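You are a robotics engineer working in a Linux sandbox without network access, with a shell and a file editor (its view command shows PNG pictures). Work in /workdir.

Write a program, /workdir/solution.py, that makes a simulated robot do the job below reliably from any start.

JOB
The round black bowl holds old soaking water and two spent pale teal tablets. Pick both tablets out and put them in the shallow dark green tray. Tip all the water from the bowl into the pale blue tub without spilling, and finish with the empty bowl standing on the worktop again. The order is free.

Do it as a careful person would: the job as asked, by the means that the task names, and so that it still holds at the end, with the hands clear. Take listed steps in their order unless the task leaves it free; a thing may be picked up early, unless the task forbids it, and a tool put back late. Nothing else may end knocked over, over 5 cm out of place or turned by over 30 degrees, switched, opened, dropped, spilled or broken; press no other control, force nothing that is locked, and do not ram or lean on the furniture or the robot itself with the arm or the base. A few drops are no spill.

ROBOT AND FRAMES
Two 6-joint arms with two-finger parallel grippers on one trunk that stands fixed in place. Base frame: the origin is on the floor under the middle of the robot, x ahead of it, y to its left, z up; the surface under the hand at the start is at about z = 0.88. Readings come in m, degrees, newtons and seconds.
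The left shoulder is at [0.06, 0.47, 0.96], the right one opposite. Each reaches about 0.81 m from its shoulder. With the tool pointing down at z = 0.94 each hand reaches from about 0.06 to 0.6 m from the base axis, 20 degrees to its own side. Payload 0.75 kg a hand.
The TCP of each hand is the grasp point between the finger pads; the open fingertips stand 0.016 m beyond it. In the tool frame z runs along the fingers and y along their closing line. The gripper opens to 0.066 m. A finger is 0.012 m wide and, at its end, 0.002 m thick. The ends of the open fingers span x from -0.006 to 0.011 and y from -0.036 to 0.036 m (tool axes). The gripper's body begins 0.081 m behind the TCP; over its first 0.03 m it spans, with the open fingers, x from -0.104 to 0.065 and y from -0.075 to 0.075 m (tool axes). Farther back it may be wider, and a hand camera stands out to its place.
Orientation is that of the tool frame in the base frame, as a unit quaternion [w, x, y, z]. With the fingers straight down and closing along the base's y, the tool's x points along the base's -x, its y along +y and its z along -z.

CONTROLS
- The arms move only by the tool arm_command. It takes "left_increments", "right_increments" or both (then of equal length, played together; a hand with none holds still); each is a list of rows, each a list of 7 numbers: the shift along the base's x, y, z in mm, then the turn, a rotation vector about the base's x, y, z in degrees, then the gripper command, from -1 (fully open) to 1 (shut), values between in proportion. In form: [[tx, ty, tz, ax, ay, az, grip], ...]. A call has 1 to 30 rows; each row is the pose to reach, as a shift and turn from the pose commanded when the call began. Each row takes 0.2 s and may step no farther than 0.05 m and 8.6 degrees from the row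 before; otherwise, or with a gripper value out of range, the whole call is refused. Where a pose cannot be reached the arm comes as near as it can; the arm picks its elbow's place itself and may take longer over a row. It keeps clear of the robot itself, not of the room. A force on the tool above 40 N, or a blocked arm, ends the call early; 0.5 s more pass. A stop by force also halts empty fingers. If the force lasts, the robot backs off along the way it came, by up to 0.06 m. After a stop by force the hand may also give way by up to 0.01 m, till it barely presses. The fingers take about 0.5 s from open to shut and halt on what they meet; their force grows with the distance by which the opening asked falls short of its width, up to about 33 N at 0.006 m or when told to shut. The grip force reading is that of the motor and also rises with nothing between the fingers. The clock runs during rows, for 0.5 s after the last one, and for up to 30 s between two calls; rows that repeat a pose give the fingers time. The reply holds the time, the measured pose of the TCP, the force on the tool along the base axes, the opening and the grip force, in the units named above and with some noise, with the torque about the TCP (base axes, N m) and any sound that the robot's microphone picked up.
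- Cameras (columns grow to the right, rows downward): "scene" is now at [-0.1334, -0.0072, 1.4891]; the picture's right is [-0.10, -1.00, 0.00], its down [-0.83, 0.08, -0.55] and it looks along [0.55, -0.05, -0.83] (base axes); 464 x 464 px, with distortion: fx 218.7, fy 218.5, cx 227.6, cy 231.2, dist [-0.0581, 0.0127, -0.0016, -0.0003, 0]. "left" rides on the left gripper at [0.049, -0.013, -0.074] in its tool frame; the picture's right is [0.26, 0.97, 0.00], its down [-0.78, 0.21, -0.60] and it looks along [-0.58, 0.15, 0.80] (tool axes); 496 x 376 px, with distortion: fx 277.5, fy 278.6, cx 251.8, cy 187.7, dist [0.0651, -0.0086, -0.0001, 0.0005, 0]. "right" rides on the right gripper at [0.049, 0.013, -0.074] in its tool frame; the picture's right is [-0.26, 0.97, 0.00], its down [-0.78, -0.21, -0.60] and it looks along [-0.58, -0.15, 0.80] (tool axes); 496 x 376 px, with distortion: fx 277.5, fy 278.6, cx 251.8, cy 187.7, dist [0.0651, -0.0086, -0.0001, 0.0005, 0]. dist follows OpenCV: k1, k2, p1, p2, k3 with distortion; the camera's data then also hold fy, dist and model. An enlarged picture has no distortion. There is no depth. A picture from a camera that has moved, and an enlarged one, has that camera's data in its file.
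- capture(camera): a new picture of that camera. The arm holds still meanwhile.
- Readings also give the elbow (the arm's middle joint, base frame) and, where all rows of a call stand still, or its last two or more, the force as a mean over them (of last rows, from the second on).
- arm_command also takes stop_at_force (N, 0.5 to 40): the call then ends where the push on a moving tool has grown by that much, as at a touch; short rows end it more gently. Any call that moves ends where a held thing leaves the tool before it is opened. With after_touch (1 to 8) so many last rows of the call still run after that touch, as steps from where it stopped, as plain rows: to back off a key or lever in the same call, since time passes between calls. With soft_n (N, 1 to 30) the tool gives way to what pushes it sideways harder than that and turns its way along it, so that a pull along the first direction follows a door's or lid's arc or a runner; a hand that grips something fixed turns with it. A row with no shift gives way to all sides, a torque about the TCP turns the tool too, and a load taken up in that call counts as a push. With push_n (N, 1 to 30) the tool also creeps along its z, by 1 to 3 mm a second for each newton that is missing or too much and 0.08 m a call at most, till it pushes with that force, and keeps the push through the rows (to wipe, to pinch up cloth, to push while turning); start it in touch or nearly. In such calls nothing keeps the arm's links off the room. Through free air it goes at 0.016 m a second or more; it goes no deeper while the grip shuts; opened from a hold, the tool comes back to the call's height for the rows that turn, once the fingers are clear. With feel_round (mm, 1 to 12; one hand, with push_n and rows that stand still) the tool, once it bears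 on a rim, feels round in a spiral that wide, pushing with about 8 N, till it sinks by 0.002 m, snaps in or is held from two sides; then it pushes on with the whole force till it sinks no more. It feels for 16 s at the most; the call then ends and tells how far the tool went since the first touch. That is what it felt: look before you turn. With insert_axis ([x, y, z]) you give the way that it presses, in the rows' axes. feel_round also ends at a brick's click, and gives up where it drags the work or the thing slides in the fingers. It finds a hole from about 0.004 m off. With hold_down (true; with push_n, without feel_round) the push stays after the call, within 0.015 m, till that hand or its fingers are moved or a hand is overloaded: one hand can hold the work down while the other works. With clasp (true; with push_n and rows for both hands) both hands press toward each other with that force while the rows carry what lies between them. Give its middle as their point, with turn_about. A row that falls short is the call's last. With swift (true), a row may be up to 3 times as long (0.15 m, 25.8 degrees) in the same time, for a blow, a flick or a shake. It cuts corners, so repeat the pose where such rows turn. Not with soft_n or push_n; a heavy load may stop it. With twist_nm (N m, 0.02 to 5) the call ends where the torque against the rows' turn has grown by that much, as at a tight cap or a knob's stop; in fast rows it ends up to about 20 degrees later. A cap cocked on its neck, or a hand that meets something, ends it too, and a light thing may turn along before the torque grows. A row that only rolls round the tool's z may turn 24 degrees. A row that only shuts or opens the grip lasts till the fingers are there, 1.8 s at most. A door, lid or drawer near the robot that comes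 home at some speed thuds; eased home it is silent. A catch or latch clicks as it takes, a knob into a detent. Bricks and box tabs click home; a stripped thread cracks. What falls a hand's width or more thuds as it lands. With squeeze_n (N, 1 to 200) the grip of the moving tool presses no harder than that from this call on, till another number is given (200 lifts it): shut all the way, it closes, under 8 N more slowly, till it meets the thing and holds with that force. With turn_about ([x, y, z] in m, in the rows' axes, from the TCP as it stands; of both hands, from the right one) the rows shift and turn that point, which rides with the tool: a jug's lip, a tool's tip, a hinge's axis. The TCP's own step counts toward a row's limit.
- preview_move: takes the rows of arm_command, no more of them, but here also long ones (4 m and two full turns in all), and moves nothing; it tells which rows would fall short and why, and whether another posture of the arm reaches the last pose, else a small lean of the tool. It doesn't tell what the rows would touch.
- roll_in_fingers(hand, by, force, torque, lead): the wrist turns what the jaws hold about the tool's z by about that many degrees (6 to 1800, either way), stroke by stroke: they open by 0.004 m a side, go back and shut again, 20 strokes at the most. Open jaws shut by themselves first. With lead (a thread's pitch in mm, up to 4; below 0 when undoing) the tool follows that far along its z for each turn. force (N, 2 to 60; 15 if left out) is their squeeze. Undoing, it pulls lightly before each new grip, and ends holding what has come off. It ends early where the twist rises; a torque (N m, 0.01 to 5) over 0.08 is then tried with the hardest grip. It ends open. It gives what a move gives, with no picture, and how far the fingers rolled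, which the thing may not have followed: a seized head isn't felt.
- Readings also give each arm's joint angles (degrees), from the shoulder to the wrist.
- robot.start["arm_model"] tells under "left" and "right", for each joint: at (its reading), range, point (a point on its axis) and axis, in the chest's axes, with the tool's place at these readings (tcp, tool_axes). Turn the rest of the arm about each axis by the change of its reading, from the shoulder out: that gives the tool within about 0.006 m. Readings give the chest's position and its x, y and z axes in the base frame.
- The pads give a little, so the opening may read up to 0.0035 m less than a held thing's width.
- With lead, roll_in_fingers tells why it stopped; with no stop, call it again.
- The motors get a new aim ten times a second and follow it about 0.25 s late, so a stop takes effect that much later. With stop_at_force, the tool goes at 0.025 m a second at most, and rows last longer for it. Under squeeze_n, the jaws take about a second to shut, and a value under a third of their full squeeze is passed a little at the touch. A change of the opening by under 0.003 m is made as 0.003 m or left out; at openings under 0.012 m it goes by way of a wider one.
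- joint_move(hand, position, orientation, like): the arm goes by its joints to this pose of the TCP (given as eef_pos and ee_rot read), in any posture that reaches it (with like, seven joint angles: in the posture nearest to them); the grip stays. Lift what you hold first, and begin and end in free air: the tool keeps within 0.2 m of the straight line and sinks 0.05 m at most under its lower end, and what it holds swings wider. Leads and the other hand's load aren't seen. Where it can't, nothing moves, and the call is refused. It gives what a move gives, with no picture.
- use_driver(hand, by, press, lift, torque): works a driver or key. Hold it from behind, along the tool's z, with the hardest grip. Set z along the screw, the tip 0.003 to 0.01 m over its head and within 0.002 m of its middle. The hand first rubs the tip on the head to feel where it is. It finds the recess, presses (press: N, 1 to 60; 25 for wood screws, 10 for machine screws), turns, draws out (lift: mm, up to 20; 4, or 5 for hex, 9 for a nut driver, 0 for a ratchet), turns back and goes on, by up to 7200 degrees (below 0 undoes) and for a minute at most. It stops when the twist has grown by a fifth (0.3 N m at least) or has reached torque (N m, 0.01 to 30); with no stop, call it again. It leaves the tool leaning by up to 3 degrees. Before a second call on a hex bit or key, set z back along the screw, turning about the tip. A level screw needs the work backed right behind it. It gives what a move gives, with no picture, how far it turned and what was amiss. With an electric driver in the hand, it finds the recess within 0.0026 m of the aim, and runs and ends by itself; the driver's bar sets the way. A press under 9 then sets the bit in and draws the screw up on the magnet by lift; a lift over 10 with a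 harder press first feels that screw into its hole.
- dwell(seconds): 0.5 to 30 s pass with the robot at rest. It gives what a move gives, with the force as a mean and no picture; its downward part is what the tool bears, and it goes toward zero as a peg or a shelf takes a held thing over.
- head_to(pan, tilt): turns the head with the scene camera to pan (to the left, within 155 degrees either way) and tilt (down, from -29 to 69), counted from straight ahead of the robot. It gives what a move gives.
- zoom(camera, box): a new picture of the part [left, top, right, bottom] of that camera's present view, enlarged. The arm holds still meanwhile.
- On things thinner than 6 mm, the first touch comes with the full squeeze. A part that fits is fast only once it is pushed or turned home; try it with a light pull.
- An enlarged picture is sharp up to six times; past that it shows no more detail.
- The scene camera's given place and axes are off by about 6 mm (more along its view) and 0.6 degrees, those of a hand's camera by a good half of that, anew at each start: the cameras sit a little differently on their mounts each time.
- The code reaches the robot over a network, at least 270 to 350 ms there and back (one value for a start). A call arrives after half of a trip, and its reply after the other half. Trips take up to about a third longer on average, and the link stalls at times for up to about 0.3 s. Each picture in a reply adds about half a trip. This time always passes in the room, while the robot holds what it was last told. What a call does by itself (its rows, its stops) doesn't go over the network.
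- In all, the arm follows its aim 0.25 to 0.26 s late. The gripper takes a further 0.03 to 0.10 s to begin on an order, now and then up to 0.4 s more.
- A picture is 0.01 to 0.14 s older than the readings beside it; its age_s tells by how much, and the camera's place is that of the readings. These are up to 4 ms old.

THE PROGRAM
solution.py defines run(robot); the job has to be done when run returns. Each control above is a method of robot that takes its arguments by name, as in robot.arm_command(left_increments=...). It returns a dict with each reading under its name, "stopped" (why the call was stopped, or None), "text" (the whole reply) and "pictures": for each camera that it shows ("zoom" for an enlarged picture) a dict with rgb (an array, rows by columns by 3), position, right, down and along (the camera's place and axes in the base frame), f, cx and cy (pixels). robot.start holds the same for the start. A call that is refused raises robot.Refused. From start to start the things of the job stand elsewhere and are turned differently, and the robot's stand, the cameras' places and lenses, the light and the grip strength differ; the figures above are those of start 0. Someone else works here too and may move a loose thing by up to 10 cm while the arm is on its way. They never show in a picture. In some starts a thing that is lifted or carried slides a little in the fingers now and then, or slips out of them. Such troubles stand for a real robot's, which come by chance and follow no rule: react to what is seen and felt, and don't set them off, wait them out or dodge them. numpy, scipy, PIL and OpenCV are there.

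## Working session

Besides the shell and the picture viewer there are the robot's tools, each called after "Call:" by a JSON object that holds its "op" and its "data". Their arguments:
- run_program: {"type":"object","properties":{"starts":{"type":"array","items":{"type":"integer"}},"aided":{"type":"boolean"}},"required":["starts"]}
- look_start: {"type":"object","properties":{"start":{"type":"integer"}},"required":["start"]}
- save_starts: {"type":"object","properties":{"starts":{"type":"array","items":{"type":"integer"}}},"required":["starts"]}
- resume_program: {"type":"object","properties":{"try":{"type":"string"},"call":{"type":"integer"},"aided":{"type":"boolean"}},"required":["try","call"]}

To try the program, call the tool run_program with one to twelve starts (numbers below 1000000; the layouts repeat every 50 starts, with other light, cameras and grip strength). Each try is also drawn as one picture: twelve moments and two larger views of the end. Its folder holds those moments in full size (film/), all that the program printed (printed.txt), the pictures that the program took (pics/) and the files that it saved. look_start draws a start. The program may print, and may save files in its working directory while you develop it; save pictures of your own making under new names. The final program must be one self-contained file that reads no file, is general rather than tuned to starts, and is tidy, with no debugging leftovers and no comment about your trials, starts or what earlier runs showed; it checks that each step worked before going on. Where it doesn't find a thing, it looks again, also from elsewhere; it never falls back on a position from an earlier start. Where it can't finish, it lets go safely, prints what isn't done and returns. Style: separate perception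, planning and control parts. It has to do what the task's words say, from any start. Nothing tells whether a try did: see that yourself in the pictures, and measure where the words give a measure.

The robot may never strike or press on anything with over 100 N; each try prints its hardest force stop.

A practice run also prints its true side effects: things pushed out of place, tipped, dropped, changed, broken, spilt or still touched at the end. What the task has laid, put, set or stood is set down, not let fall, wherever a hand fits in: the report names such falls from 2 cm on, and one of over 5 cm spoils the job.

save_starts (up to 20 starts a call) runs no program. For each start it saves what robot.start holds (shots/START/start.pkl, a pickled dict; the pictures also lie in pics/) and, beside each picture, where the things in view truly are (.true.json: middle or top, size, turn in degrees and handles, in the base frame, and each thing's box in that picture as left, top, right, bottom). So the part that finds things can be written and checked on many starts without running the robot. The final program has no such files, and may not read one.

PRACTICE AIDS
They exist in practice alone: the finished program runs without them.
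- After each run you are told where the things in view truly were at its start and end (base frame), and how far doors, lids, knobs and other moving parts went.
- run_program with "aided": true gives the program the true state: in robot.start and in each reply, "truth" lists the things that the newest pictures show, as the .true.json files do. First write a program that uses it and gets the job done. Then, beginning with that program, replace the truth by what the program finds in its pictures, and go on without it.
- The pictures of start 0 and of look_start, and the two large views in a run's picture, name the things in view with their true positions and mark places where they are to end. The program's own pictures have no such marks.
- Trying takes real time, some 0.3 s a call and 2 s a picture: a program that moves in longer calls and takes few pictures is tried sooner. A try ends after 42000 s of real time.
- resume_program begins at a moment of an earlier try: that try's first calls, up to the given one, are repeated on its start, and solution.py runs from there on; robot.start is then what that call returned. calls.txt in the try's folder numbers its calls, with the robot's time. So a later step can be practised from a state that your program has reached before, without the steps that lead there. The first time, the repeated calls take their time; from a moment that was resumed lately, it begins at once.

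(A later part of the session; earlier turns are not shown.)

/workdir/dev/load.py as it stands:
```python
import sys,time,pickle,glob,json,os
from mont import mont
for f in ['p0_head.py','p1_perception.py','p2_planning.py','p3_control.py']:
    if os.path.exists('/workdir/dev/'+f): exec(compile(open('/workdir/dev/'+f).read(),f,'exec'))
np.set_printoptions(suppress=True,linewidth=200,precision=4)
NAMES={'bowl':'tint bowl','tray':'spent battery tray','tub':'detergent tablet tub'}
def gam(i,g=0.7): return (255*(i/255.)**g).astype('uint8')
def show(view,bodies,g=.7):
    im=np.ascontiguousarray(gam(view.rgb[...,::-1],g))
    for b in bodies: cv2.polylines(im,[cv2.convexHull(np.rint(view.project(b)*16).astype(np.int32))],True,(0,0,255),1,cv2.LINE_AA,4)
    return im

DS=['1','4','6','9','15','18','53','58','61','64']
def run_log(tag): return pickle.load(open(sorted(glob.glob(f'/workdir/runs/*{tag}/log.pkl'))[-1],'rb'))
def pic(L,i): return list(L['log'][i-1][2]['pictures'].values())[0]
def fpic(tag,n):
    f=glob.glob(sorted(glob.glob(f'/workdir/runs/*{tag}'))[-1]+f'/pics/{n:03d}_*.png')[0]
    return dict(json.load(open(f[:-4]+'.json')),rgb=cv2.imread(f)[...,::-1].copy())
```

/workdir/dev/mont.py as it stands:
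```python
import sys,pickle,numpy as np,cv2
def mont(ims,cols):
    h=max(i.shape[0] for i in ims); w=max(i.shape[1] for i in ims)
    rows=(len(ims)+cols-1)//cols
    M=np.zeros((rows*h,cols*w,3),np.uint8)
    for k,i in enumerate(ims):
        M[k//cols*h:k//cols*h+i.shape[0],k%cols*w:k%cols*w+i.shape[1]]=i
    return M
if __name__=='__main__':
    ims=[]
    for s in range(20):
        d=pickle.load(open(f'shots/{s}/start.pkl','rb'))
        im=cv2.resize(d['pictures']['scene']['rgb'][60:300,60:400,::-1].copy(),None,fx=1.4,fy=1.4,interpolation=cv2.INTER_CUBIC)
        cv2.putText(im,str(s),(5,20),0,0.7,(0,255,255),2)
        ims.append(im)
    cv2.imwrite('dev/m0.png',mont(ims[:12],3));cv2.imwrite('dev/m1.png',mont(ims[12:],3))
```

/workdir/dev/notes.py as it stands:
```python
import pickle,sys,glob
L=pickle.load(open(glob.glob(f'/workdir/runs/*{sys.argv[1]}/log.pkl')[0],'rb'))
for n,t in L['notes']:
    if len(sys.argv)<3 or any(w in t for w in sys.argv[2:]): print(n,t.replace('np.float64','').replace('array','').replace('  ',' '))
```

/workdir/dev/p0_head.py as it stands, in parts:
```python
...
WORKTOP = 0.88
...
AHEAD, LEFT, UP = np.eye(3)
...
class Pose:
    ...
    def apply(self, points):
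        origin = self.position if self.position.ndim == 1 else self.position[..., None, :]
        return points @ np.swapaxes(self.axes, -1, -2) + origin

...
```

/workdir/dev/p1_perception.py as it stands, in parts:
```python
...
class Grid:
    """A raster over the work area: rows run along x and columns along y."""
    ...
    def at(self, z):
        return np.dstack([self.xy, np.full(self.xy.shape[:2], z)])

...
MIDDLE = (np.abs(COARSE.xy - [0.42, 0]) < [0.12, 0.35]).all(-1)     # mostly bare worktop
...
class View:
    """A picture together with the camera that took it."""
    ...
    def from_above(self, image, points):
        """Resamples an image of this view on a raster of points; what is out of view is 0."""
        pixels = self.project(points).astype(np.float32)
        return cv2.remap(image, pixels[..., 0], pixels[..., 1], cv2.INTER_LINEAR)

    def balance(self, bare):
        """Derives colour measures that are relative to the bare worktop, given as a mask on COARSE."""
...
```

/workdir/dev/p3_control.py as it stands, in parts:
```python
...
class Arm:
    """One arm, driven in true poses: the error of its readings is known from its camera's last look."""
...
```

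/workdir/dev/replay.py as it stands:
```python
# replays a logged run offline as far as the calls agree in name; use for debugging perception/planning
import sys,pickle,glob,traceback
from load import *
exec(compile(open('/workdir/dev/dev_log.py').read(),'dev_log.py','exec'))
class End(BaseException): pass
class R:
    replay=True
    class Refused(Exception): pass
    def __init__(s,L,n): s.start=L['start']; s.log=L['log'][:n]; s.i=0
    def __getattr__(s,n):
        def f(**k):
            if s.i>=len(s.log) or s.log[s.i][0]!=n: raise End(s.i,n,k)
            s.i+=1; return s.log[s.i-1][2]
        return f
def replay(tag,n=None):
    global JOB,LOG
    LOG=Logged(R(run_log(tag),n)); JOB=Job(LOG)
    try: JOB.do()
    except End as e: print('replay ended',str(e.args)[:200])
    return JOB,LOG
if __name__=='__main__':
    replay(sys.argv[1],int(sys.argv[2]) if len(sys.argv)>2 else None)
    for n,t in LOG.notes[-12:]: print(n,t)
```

```bash
cd /workdir/dev
python notes.py 012_start0 | grep -v "has_left.*False" | cut -c1-150
```

```text
4 find_vessel bowl bowl(0.3341 0.1037 y-0 s1.00)
5 range_error [ 0.0014 -0.0012 -0.0105]
6 find_vessel bowl bowl(0.3328 0.1028 y-0 s0.97)
6 find_vessel tray tray(0.5478 0.0827 y158 s0.90)
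6 find_vessel tub tub(0.4421 -0.1078 y135 s1.00)
9 survey None
10 find_tablets []
12 look left True [-2.5 -1.2 -0.5] [-2.5 2.1 -0.6] mount [-1.4 -3.4 2.6] 0.599
14 look left True [-0.5 2.2 -0.5] [-1.4 2.7 -0.9] mount [-1.4 -3.4 2.6] 0.599
14 find_vessel bowl bowl(0.3356 0.1029 y-0 s0.73)
14 find_tablets [tablet(0.3502 0.1040 y0 s1.00) tablet(0.3173 0.1006 y-0 s0.66)]
16 look left True [-1.6 1.8 -1.4] [-1.  2.6 -0.3] mount [-1.4 -3.4 2.6] 0.599
16 find_tablets [tablet(0.3480 0.1041 y0 s0.76)]
16 find_vessel bowl bowl(0.3335 0.1026 y-0 s0.79)
16 find_tablets [tablet(0.3480 0.1041 y0 s0.76) tablet(0.3154 0.0998 y0 s0.60)]
17 set_gap left 0.032 -> 0.0321
19 look left True [-1.8 2.9 -1.4] [-1.  2.  0.2] mount [-1.4 -3.4 2.6] 0.599
19 find_tablets [tablet(0.3482 0.1043 y0 s0.68)]
33 lower left miss [ 1.1 -0.4 0.3] F 10.7 P[0.3427 0.1039 0.9004] yaw-176 lean-8 margin 0.0873
34 set_gap left 0.0 -> 0.0225
36 pick_tablet True
40 look left True [ 0.5 2.8 -2.6] [-1.1 1.8 -0.3] mount [-1.4 -3.4 2.6] 0.599
40 find_vessel tray tray(0.5478 0.0804 y159 s0.65)
40 find_tablets []
42 has_left bowl True
42 find_vessel bowl bowl(0.3325 0.1091 y-0 s0.97)
42 anything_moved False
55 lower left miss [ 1.6 -0.3 1.1] F 14.3 P[0.5508 0.0792 0.901 ] yaw-20 lean26 margin 0.04
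56 set_gap left 0.035 -> 0.0346
63 look left True [ 1.3 4.1 -3.4] [-0.7 2.1 0.1] mount [-1.4 -3.4 2.6] 0.599
63 find_vessel tray tray(0.5359 0.0795 y155 s0.51)
63 find_tablets [tablet(0.5487 0.0803 y0 s1.00)]
63 place_tablet None
66 look left True [-0.3 2.  1.6] [-1.7 2.6 -1.1] mount [-1.1 -3.5 2.2] 0.6453
66 find_tablets [tablet(0.3151 0.1061 y-0 s0.58)]
66 find_vessel bowl bowl(0.3335 0.1091 y-0 s0.75)
66 find_tablets [tablet(0.3151 0.1061 y-0 s0.58)]
67 set_gap left 0.032 -> 0.0333
69 look left True [-0.2 -0.  1.7] [-1.5 2.7 -0.4] mount [-1.1 -3.5 2.2] 0.6453
69 find_tablets [tablet(0.3152 0.1058 y-0 s0.57)]
83 lower left miss [-0.2 0.1 0.6] F 10.4 P[0.3216 0.1069 0.8999] yaw10 lean-12 margin 0.0952
84 set_gap left 0.0 -> 0.0
85 set_gap left 0.032 -> 0.0311
87 pick_tablet TROUBLE the fingers missed the tablet
87 move_tablets TROUBLE the fingers missed the tablet
91 find_vessel bowl bowl(0.3324 0.1106 y0 s1.00)
92 range_error [ 0.0001 -0.0001 -0.0007]
93 find_vessel bowl bowl(0.3311 0.1095 y0 s0.97)
93 find_vessel tray tray(0.5380 0.0808 y159 s0.93)
93 find_vessel tub tub(0.4408 -0.1076 y135 s1.00)
96 survey None
97 find_tablets [tablet(0.5472 0.0798 y-0 s0.92)]
99 look left True [-0.3 1.9 -1. ] [-1.2 2.6 -1.1] mount [-1.1 -3.5 2.2] 0.6453
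99 find_vessel bowl bowl(0.3328 0.1092 y0 s0.69)
99 find_tablets [tablet(0.3426 0.1200 y0 s1.00)]
101 look left True [-2.6 1.9 -2.1] [-1.2 2.4 -0.6] mount [-1.1 -3.5 2.2] 0.6453
101 find_tablets [tablet(0.3414 0.1195 y0 s0.98)]
101 find_vessel bowl bowl(0.3319 0.1096 y-0 s0.61)
101 find_tablets [tablet(0.3414 0.1195 y0 s0.98)]
102 set_gap left 0.032 -> 0.0321
104 look left True [-3.2 2. -0. ] [-0.7 2.2 0.2] mount [-1.1 -3.5 2.2] 0.6453
104 find_tablets [tablet(0.3403 0.1202 y0 s0.87)]
117 lower left miss [-0.1 -0.5 1.5] F 10.8 P[0.3365 0.1163 0.9004] yaw-134 lean-8 margin 0.0987
118 set_gap left 0.0 -> 0.0225
120 pick_tablet True
123 look left True [-0.3 3.2 -2.8] [-0.9 2.3 -0.9] mount [-1.1 -3.5 2.2] 0.6453
123 find_vessel tray tray(0.5387 0.0802 y159 s0.71)
123 find_tablets []
125 anything_moved False
143 lower left miss [ 0. -0.2 -1. ] F 15.8 P[0.5126 0.0753 0.9013] yaw-20 lean18 margin 0.0392
144 set_gap left 0.035 -> 0.0346
150 look left True [ 0.8 3. -2.8] [-0.9 2.2 -0.5] mount [-1.1 -3.5 2.2] 0.6453
150 find_vessel tray tray(0.5358 0.0828 y158 s0.59)
150 find_tablets [tablet(0.5130 0.0777 y0 s0.81) tablet(0.5460 0.0825 y-0 s0.98)]
150 place_tablet None
150 move_tablets None
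153 look right True [ 5.4 -1.6 1.1] [-3.1 -0.5 2.2] mount [-0.5 1.2 1.3] 0.637
155 look right True [ 2.3 -1.7 -2.9] [-2.6 -2.5 0.7] mount [-0.5 1.2 1.3] 0.637
155 find_vessel bowl bowl(0.3318 0.1107 y0 s0.87)
155 find_tablets []
156 set_gap right 0.026 -> 0.026
158 anything_moved False
169 lower right miss [-0.1 0.6 0.1] F 4.3 P[0.3298 0.0634 0.9325] yaw-10 lean30 margin 0.037
170 set_gap right 0.0 -> 0.0042
172 take_bowl P[0.3318 0.1107 0.88 ] yaw85 lean-0
177 anything_moved False
185 pour None
189 anything_moved False
200 lower right miss [ 0.8 1.7 -1.3] F 9.6 P[0.3298 0.0634 0.9325] yaw-10 lean30 margin 0.037
201 set_gap right 0.026 -> 0.026
203 stand_bowl None
205 find_vessel bowl bowl(0.3363 0.1155 y0 s0.91)
206 has_left bowl True
206 find_vessel bowl bowl(0.3365 0.1158 y0 s0.97)
206 anything_moved False
207 find_tablets [tablet(0.5114 0.0763 y0 s0.92) tablet(0.5450 0.0824 y0 s0.98)]
207 check_result None
```

```bash
cd /workdir/dev; cat > tr.py <<'E'
# tr.py RUN [lo hi] : changes of the true places during a run
import pickle,sys,glob,numpy as np
L=pickle.load(open(sorted(glob.glob(f'/workdir/runs/*{sys.argv[1]}/log.pkl'))[-1],'rb'))
lo,hi=(int(sys.argv[2]),int(sys.argv[3])) if len(sys.argv)>3 else (0,9999)
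S={'tint bowl':'bowl','spent battery tray':'tray','detergent tablet tub':'tub','cleaning tablet':'tab'}
last={}
for i,(n,k,o) in enumerate(L['log']):
    out=[]; cur={}
    for t in o.get('truth',[]):
        if t['name'] in S: cur.setdefault(S[t['name']],[]).append(np.r_[t['centre'],t['tilt']/3000])
    for key,vs in cur.items():
        for v in vs:
            if not any(np.abs(v-w).max()<.0016 for w in last.get(key,[])):
                out.append('%s(%.0f %.0f %.0f%s)'%(key,*v[:3]*1000,' t%.0f'%(v[3]*3000) if v[3] else '')); 
                l=last.setdefault(key,[])
                if len(l)>=(2 if key=='tab' else 1):
                    others=[w for w in l if not any(u is not v and np.abs(u-w).max()<.0016 for u in vs)] or l
                    w=min(others,key=lambda w:np.abs(v-w).max()); last[key]=l=[u for u in l if u is not w]
                l.append(v)
    if out and lo<=i+1<=hi: print(i+1,n[:4],*out,end=' | ')
print()
E
python tr.py 012_start0
```

```text
1 arm_ tab(317 102 888) tab(349 106 888) tray(547 82 895) bowl(333 104 910) tub(440 -108 897) | 33 arm_ tab(351 106 888) bowl(335 104 910) | 34 arm_ tab(351 104 888) bowl(335 106 910) | 35 arm_ tab(315 108 888) tab(342 109 930 t3) bowl(333 110 910) | 36 arm_ tab(342 102 954) | 37 arm_ tab(342 101 979) | 38 arm_ tab(467 102 998 t21) | 39 arm_ tab(501 108 975 t27) | 41 arm_ tab(554 79 979 t34) | 43 arm_ tab(554 79 927 t34) | 44 arm_ tab(552 80 915 t33) | 45 arm_ tab(552 81 909 t33) | 46 arm_ tab(553 82 902 t34) | 47 arm_ tab(553 82 897 t34) | 49 arm_ tab(553 82 893 t31) | 50 arm_ tab(555 81 891 t20) | 51 arm_ tab(556 81 890 t15) | 52 arm_ tab(556 81 889 t7) | 56 arm_ tab(556 78 887) tray(544 77 895) | 57 arm_ tab(549 81 887) tray(538 80 895) | 74 arm_ tab(331 114 888) | 75 arm_ tab(343 119 888) | 84 arm_ tab(344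 110 888) bowl(334 98 910) | 85 arm_ tab(341 122 888) bowl(331 111 910) | 118 arm_ tab(343 121 888) bowl(334 109 910) | 119 arm_ tab(337 121 930 t3) bowl(332 112 910) | 120 arm_ tab(337 113 952) | 121 arm_ tab(337 112 979) | 122 arm_ tab(472 88 1020 t22) | 124 arm_ tab(510 76 979 t25) | 126 arm_ tab(514 74 928 t26) | 127 arm_ tab(513 77 911 t25) | 128 arm_ tab(513 77 906 t25) | 129 arm_ tab(515 77 899 t26) | 130 arm_ tab(515 77 897 t26) | 132 arm_ tab(513 77 895 t26) | 133 arm_ tab(514 77 892 t25) | 134 arm_ tab(515 74 891 t16) | 135 arm_ tray(536 80 895) | 136 arm_ tab(514 75 888 t4) tab(547 81 887) | 145 arm_ tab(514 78 887) tab(546 84 887) tray(534 82 895) | 170 arm_ bowl(336 114 916 t8) | 171 arm_ bowl(335 112 963 t6) | 172 arm_ bowl(336 114 973 t7) | 173 arm_ bowl(336 114 978 t7) | 174 arm_ bowl(463 -128 984 t11) | 175 arm_ bowl(471 -134 963 t17) | 176 arm_ bowl(471 -133 983 t17) | 178 arm_ bowl(470 -133 990 t29) | 179 arm_ bowl(469 -130 979 t41) | 180 arm_ bowl(466 -125 992 t53) | 181 arm_ bowl(461 -121 993 t65) | 182 arm_ bowl(455 -113 980 t77) | 183 arm_ bowl(446 -106 983 t89) | 184 arm_ bowl(437 -95 989 t101) | 186 arm_ bowl(465 -128 981 t5) | 187 arm_ bowl(465 -127 975 t9) | 188 arm_ bowl(335 110 970 t6) | 190 arm_ bowl(336 115 946 t7) | 191 arm_ bowl(335 114 935 t7) | 192 arm_ bowl(334 114 923 t6) | 193 arm_ bowl(336 114 919 t7) | 194 arm_ bowl(337 114 917 t7) | 198 arm_ bowl(336 111 915 t7) | 199 arm_ bowl(337 114 915 t7) | 200 arm_ bowl(337 116 915 t7) | 201 arm_ bowl(337 117 910) | 
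```

```bash
cd /workdir/dev; for s in 3 1 6; do echo start $s; python tr.py 012_start$s | tr '|' '\n' | grep -E "bowl|tub|tray" | sed 's/arm_ //; s/tab([^)]*)//g' | tr '\n' '|'; echo; python notes.py 012_start$s set_gap\ right take_bowl pour TROUBLE| cut -c1-150; done
```

```text
start 3
1   tray(472 53 895) bowl(302 68 910) tub(375 -116 897) | 39   bowl(297 82 910) | 61 tray(473 51 895) | 62  tray(467 51 895) | 63 tray(466 53 895) | 104 bowl(294 82 910) | 105  bowl(293 84 910) | 121  tray(467 55 895) | 122   tray(468 52 895) | 123   tray(463 55 895) | 152 bowl(293 80 911 t2) | 153 bowl(294 82 963 t1) | 154 bowl(293 83 961 t1) | 155 bowl(293 82 967 t1) | 156 bowl(292 82 975 t1) | 157 bowl(413 -147 1013 t6) | 158 bowl(420 -149 974 t22) | 159 bowl(420 -149 992 t23) | 161 bowl(415 -149 998 t35) | 162 bowl(411 -150 1007 t46) | 163 bowl(406 -148 989 t58) | 164 bowl(402 -148 984 t70) | 165 bowl(395 -145 974 t82) | 166 bowl(389 -141 976 t94) | 167 bowl(382 -136 980 t107) | 169 bowl(418 -142 990 t8) | 170 bowl(420 -146 996 t8) | 171 bowl(292 79 966) | 173 bowl(291 84 947 t2) | 174 bowl(290 79 929 t1) | 175 bowl(291 83 930 t2) | 176 bowl(291 82 926 t2) | 177 bowl(293 81 922 t2) | 178 bowl(292 80 917 t1) | 179 bowl(292 81 913 t1) | 180 bowl(295 81 912 t2) | 183 bowl(292 79 912 t2) | 186 bowl(292 81 911 t1) |
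70 place_tablet TROUBLE the tray is not where it was
70 move_tablets TROUBLE the tray is not where it was
140 set_gap right 0.026 -> 0.026
152 set_gap right 0.0 -> 0.0021
155 take_bowl P[0.289 0.097 0.88 ] yaw70 lean-0
168 pour None
187 set_gap right 0.026 -> 0.026
start 1
1   tray(482 38 895) bowl(321 71 910) tub(338 -185 897) | 33  bowl(323 72 910) | 34   bowl(326 72 910) | 35   bowl(328 71 910) | 38  bowl(327 67 910) | 39   bowl(319 75 910) | 58  tray(486 42 895) | 59  tray(484 44 895) | 83  bowl(317 77 910) | 84  bowl(315 77 910) | 86  bowl(314 80 910) | 109   tray(489 47 895) | 110   tray(486 49 895) | 134 bowl(313 83 912 t2) | 135 bowl(311 80 959 t2) | 136 bowl(313 85 976 t3) | 137 bowl(313 86 980 t3) | 138 bowl(380 -194 976 t6) | 139 bowl(388 -197 979 t20) | 140 bowl(385 -198 984 t21) | 142 bowl(385 -196 987 t33) | 143 bowl(382 -199 989 t45) | 144 bowl(377 -198 986 t56) | 145 bowl(368 -199 988 t69) | 146 bowl(363 -199 979 t80) | 147 bowl(353 -196 977 t92) | 148 bowl(344 -194 982 t105) | 150 bowl(378 -194 974 t5) | 151 bowl(316 81 972 t4) | 153 bowl(314 83 923 t4) | 154 bowl(312 83 921 t4) | 158 bowl(314 82 922 t4) | 161 bowl(313 84 923 t4) | 162 bowl(313 83 920 t4) | 163 bowl(313 83 917 t4) | 164 bowl(315 86 914 t5) | 166 bowl(313 84 914 t5) | 169 bowl(314 84 910) |
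120 set_gap right 0.026 -> 0.026
134 set_gap right 0.0 -> 0.0032
136 take_bowl P[0.3201 0.0853 0.88 ] yaw10 lean-0
149 pour None
169 set_gap right 0.026 -> 0.0258
start 6
1   tray(436 137 895) bowl(350 -29 910) tub(455 -208 897) | 36   bowl(344 -35 910) | 59  tray(439 135 895) | 60  tray(436 131 895) | 86 bowl(343 -37 910) | 88 bowl(342 -34 910) | 108   tray(433 130 895) | 113  tray(432 128 895) | 115   tray(429 127 895) | 116   tray(424 122 895) | 150 bowl(344 -33 911 t1) | 151 bowl(343 -34 967 t2) | 152 bowl(344 -33 971 t2) | 153 bowl(369 -148 972 t1) | 154 bowl(487 -214 957 t1) | 155 bowl(500 -216 981 t25) | 156 bowl(497 -216 979 t25) | 158 bowl(498 -216 984 t36) | 159 bowl(498 -216 979 t49) | 160 bowl(496 -216 984 t62) | 161 bowl(489 -217 985 t74) | 162 bowl(482 -213 996 t87) | 163 bowl(473 -210 987 t99) | 164 bowl(460 -205 1007 t111) | 166 bowl(485 -213 967 t1) | 167 bowl(355 -138 971 t2) | 168 bowl(344 -36 968 t3) | 170 bowl(344 -33 931 t3) | 171 bowl(344 -35 914 t2) | 172 bowl(344 -35 912 t2) | 182 bowl(346 -34 910) |
17 set_gap right 0.032 -> 0.0318
35 set_gap right 0.0 -> 0.0224
59 set_gap right 0.035 -> 0.0343
70 set_gap right 0.032 -> 0.0333
88 set_gap right 0.0 -> 0.0227
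115 set_gap right 0.035 -> 0.0333
124 take_bowl TROUBLE the bowl is not where it was
137 set_gap right 0.026 -> 0.0255
150 set_gap right 0.0 -> 0.0021
151 take_bowl P[ 0.3418 -0.026  0.88 ] yaw-65 lean-0
165 pour None
182 set_gap right 0.026 -> 0.0262
```

View /workdir/runs/012_start3/film.png

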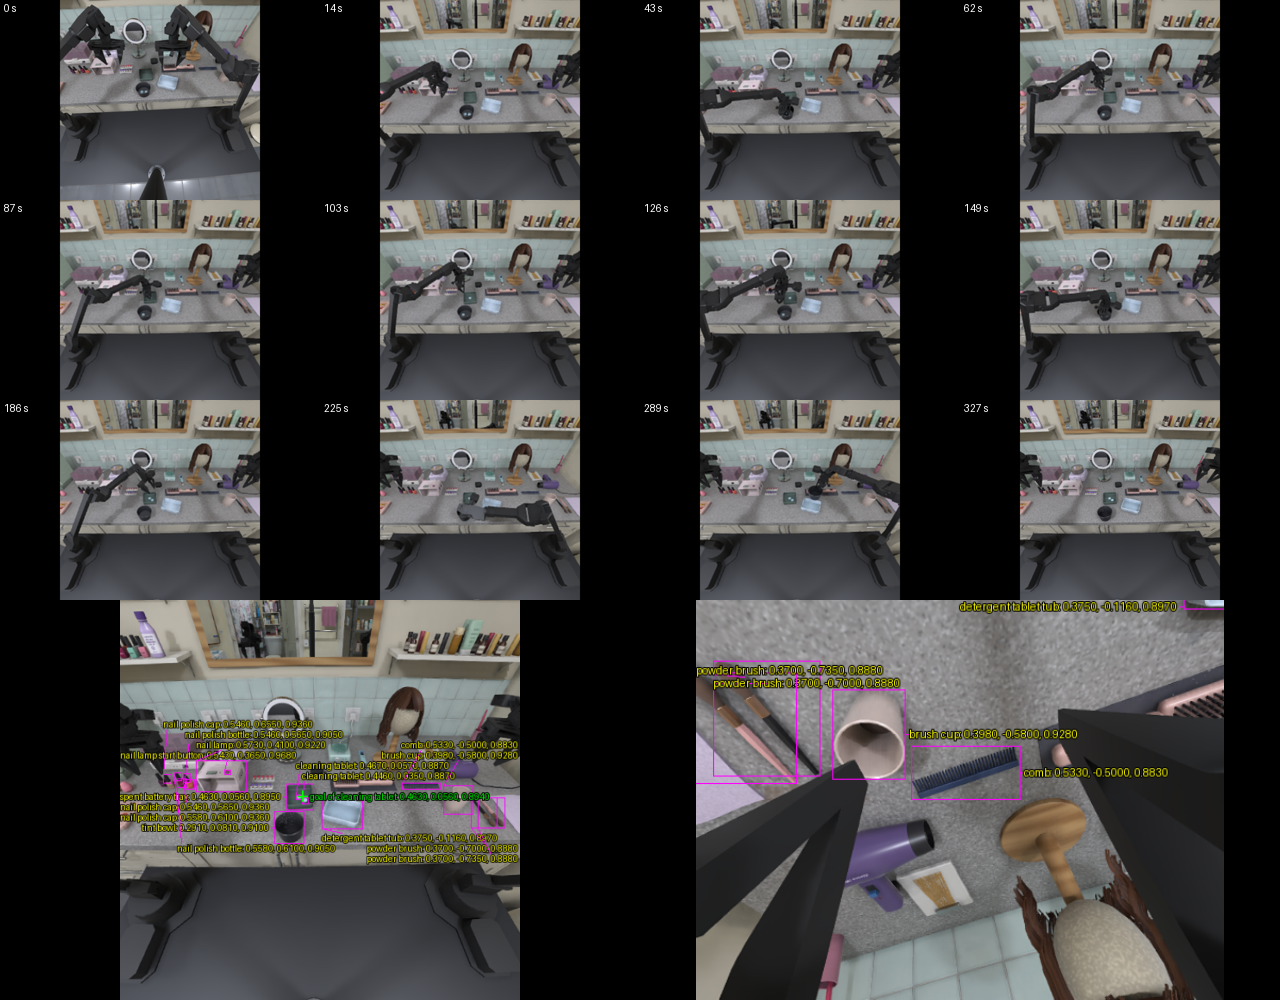

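```bash
cd /workdir/dev; cat > t27.py <<'E'
from load import *
ims=[]
for tag in ['012_start3','012_start0','012_start1','012_start6']:
    L=run_log(tag); z=[i+1 for i,(n,k,o) in enumerate(L['log']) if n=='zoom']
    dw=[i+1 for i,(n,k,o) in enumerate(L['log']) if n=='dwell'][0]
    sel=[[i for i in z if i<dw][-1],z[-2],z[-3]]
    for j,n in enumerate(sel):
        im=gam(pic(L,n)['rgb'][...,::-1],.8)
        if j<2: im=cv2.resize(im[110:370,130:390],(464,464),interpolation=cv2.INTER_CUBIC)
        ims.append(np.ascontiguousarray(im)); cv2.putText(ims[-1],tag[4:]+' %d'%n,(4,18),0,.6,(0,255,255),2)
cv2.imwrite('v.png',mont(ims[0::3]+ims[1::3]+ims[2::3],4))
E
python t27.py
```

```text
(no output)
```

View /workdir/dev/v.png

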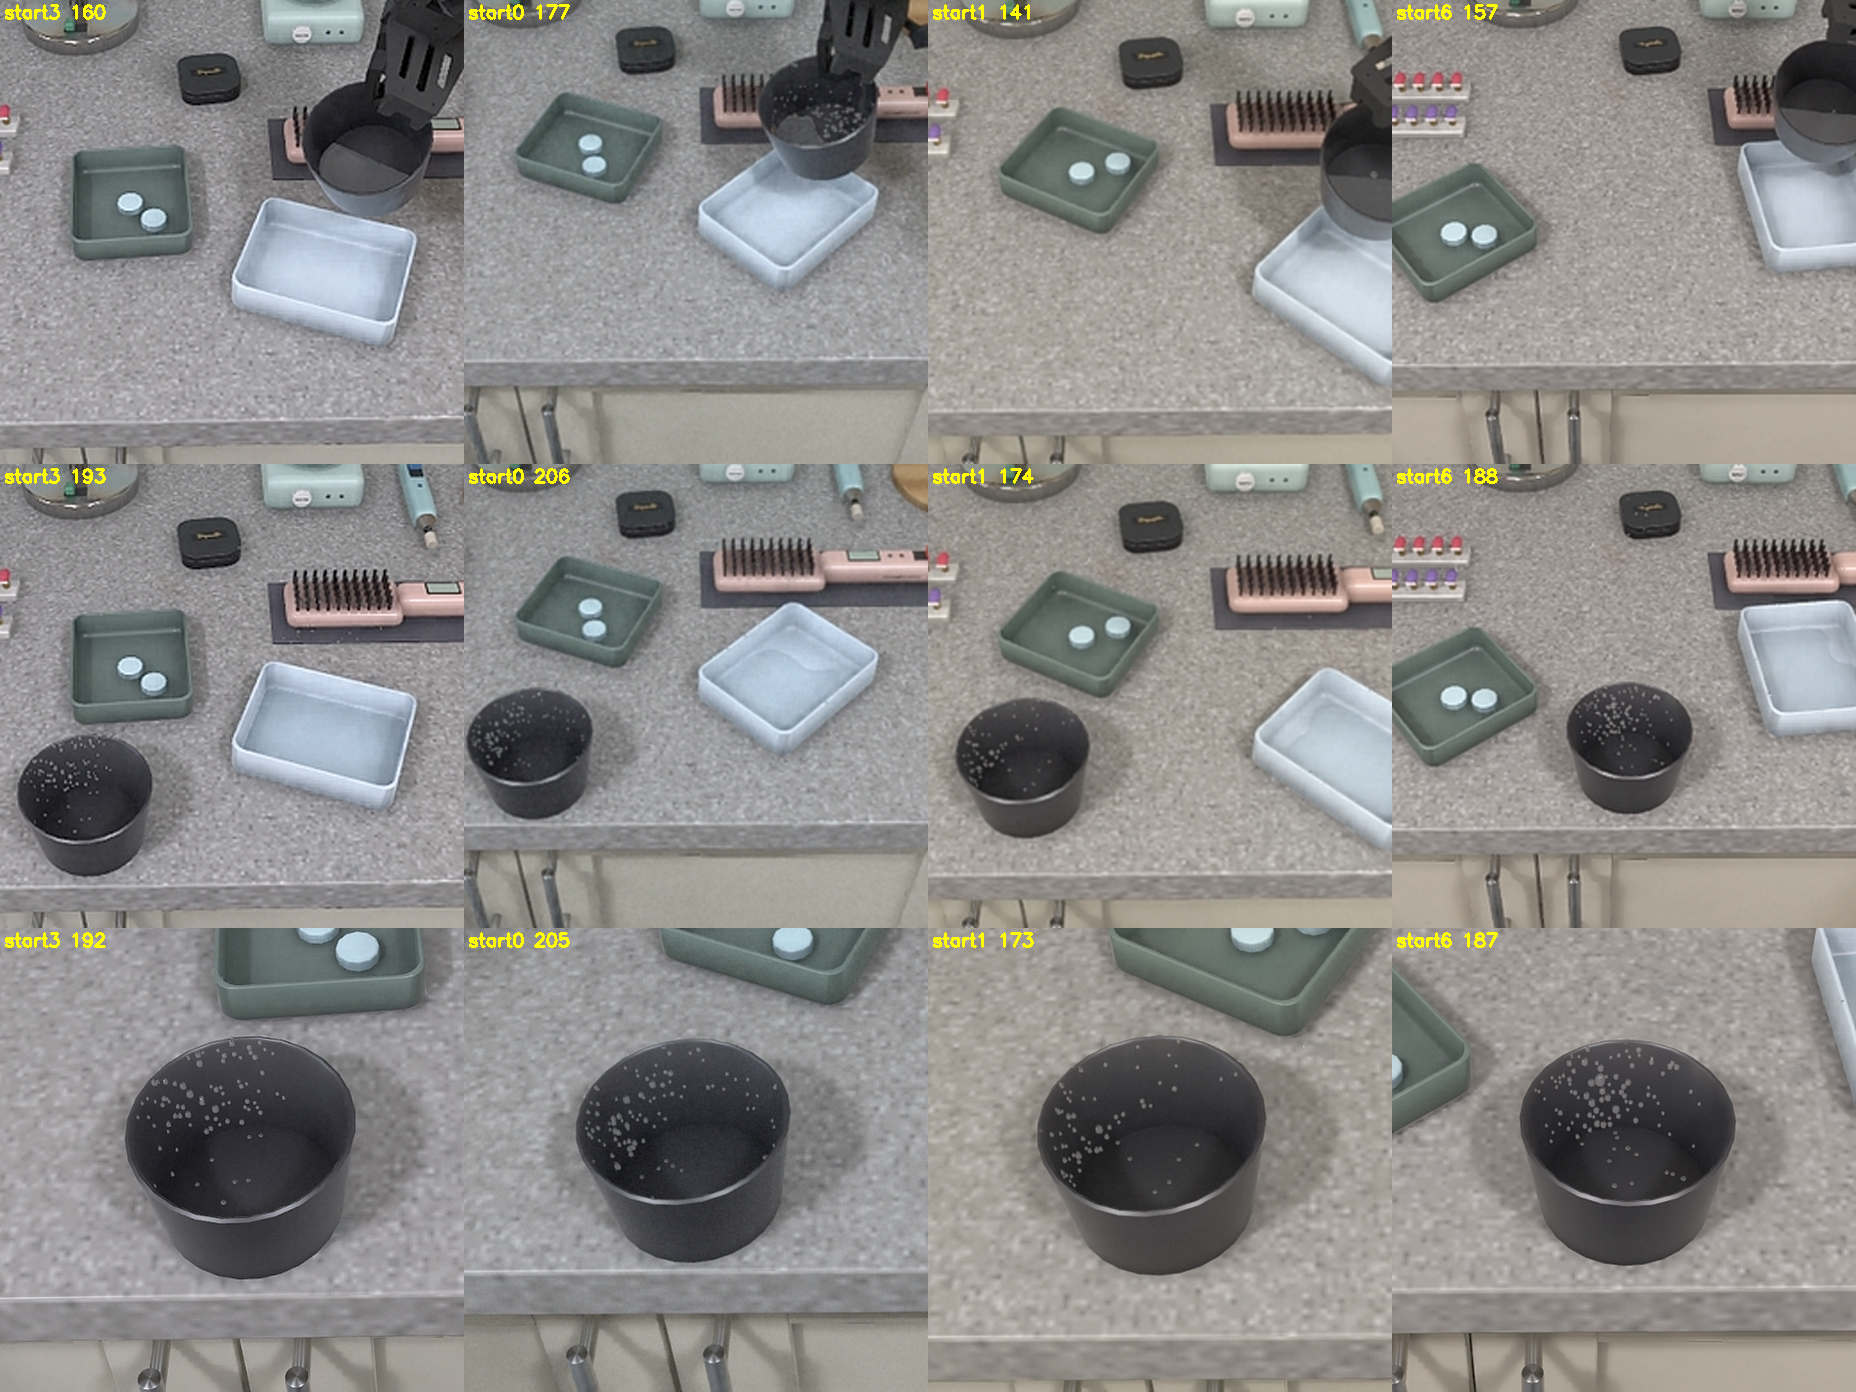

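```bash
cd /workdir/dev; cat > t28.py <<'E'
from load import *
ims=[]
for tag in sys.argv[1:]:
    L=run_log(tag); z=[i+1 for i,(n,k,o) in enumerate(L['log']) if n=='zoom']
    box=L['log'][z[-2]-1][1]['box']; same=[i for i in z if abs(L['log'][i-1][1]['box'][2]-L['log'][i-1][1]['box'][0]-box[2]+box[0])<3 and L['log'][i-3][0]=='capture']
    a,b=View(pic(L,same[-1])).balance(MIDDLE),View(pic(L,z[-2])).balance(MIDDLE)
    T={t['name']:t for t in L['start']['truth']}; c=np.array(T[NAMES['tub']]['centre'])
    G=Grid(.0008,c[:2]-.18,c[:2]+.18).at(WORKTOP)
    A,B=[v.from_above(v.brightness,G)[::-1,::-1] for v in (a,b)]
    d=B/(A+.05); d=d/cv2.medianBlur(d,5) if 0 else d-cv2.GaussianBlur(d,(0,0),8)
    ims+=[np.dstack([np.clip(B*150,0,255)]*3).astype('uint8'),np.dstack([np.clip(128+d*700,0,255)]*3).astype('uint8')]
cv2.imwrite('v.png',mont(ims[::2]+ims[1::2],len(ims)//2))
E
python t28.py 012_start3 012_start0 012_start1 012_start6
```

```text
(no output)
```

View /workdir/dev/v.png

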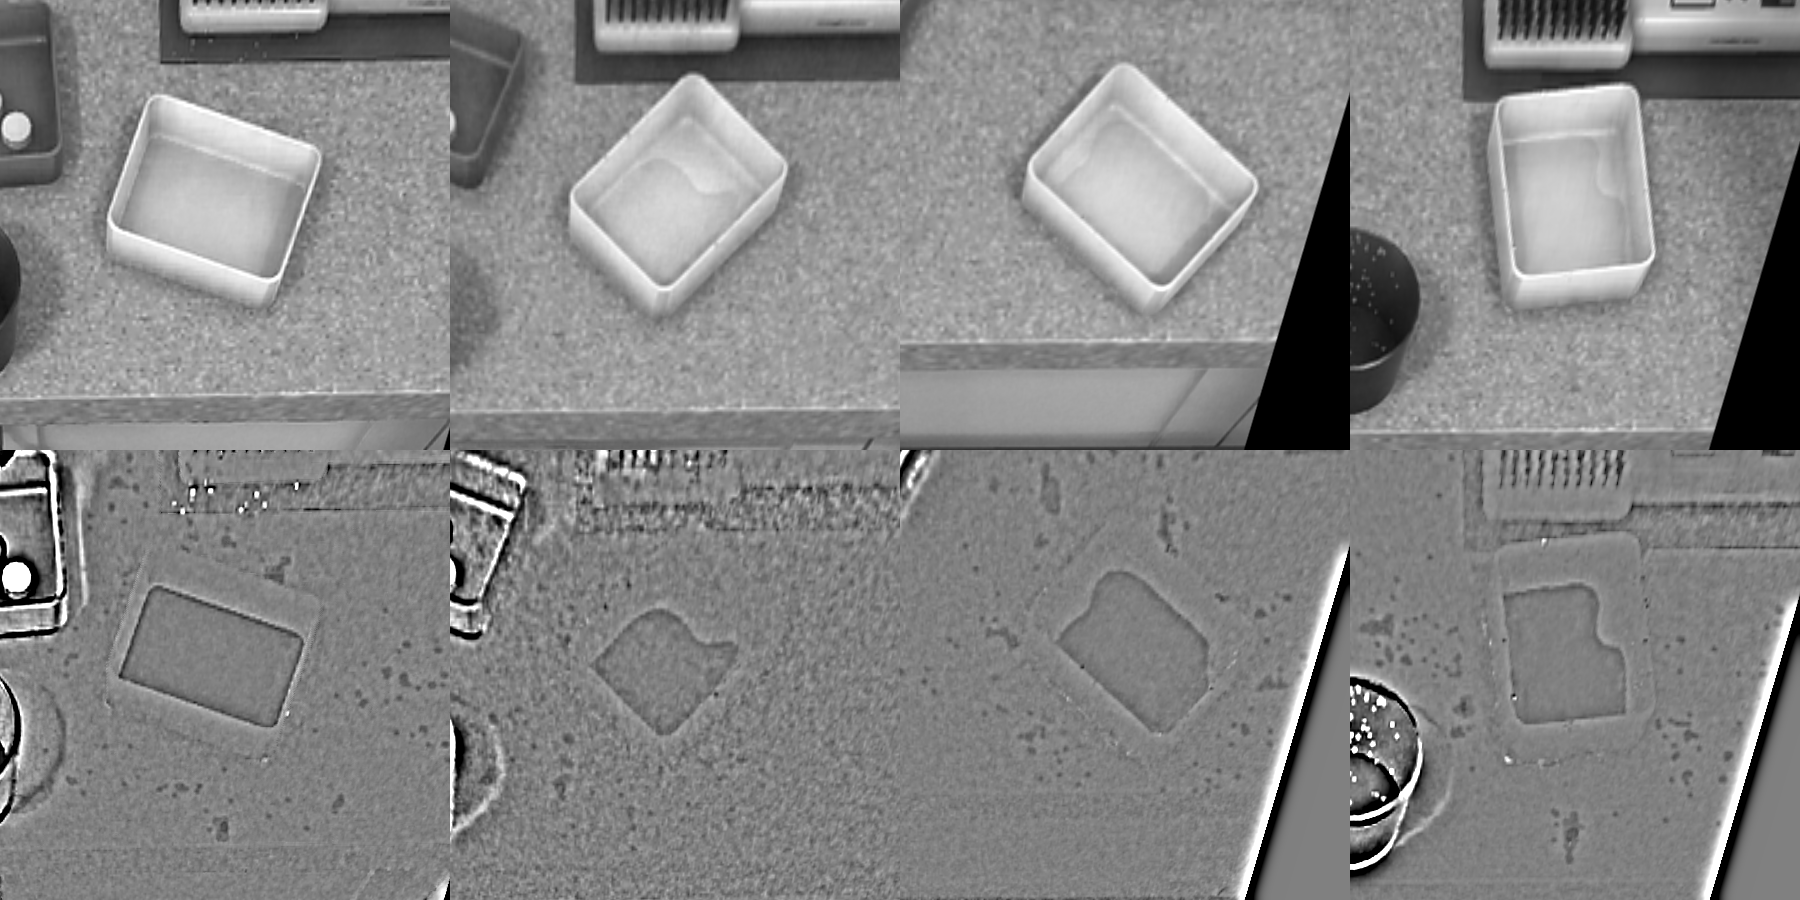

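```bash
cd /workdir/dev
cat > t29.py <<'E'
import replay as RP
from replay import *
for tag in sys.argv[1:]:
    rec=[]
    old=RP.Arm.send
    def send(s,*a,**k):
        old(s,*a,**k); J=RP.JOB
        if J.hold is not None:
            T={t['name']:t for t in RP.LOG.log[-1][2]['truth']}; b=J.carried_bowl
            if NAMES['bowl'] in T:
                t=T[NAMES['bowl']]; T0={t['name']:t for t in RP.LOG.start['truth']}
                off=J.scene.vessels['tub'].foot-[*T0[NAMES['tub']]['centre'][:2],.88]
                rec.append('%d:%d/%+d(%d %d %d)'%(len(RP.LOG.log),t['tilt'],t['tilt']-np.degrees(np.arccos(b.axes[2,2])),*((np.array(t['centre'])+off-b.apply(UP*.03))*1000).round()))
    RP.Arm.send=send
    import io,contextlib
    with contextlib.redirect_stdout(io.StringIO()): replay(tag)
    RP.Arm.send=old
    print(tag,*rec[1:18])
E
python t29.py 012_start0 012_start1 012_start3 012_start6
```

```text
012_start0 172:7/+6(5 3 7) 173:7/+6(5 3 7) 174:11/+8(-4 7 3) 175:17/-6(-5 9 3) 176:17/-7(-4 8 4) 178:29/-6(-4 9 4) 179:41/-7(-3 10 5) 180:53/-6(-3 10 4) 181:65/-6(-2 12 4) 182:77/-6(-3 12 4) 183:89/-7(-3 14 5) 184:101/-7(-4 13 4) 186:5/-3(-4 8 3) 187:9/+8(-5 8 3) 188:6/+4(5 3 7) 190:7/+6(5 3 6) 191:7/+6(5 4 6)
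012_start1 136:3/+2(1 2 6) 137:3/+2(1 2 6) 138:6/+3(0 2 8) 139:20/-3(-5 2 5) 140:21/-3(-5 2 4) 142:33/-3(-6 1 3) 143:45/-3(-6 0 0) 144:56/-3(-7 -1 -3) 145:69/-3(-7 -3 -4) 146:80/-3(-5 -5 -5) 147:92/-4(-4 -6 -7) 148:105/-3(-2 -7 -8) 150:5/+4(-1 2 8) 151:4/+1(0 4 6) 153:4/+2(1 3 6) 154:4/+3(1 3 6) 155:4/+3(1 3 6)
012_start3 154:1/+0(0 1 3) 155:1/+0(0 1 4) 156:1/+0(0 1 4) 157:6/+2(11 5 18) 158:22/-1(5 6 13) 159:23/-1(5 6 13) 161:35/-1(1 5 9) 162:46/-1(0 4 5) 163:58/-1(-2 1 1) 164:70/-2(-2 -4 -2) 165:82/-1(-2 -7 -4) 166:94/-2(0 -10 -5) 167:107/-1(1 -13 -5) 169:8/+0(9 6 16) 170:8/+6(11 4 18) 171:0/-1(0 1 3) 173:2/+1(0 0 3)
012_start6 152:2/+1(2 2 1) 153:1/+0(-3 1 2) 154:1/-1(-6 6 2) 155:25/+0(-4 5 0) 156:25/+0(-5 6 0) 158:36/+0(-3 4 -1) 159:49/+0(-2 3 -2) 160:62/+1(1 2 0) 161:74/+1(3 1 2) 162:87/+2(3 2 5) 163:99/+3(3 2 7) 164:111/+3(3 3 7) 166:1/+0(-6 6 3) 167:2/+0(-1 1 2) 168:3/+1(2 3 0) 170:3/+1(2 2 1) 171:2/+1(2 2 0)
```

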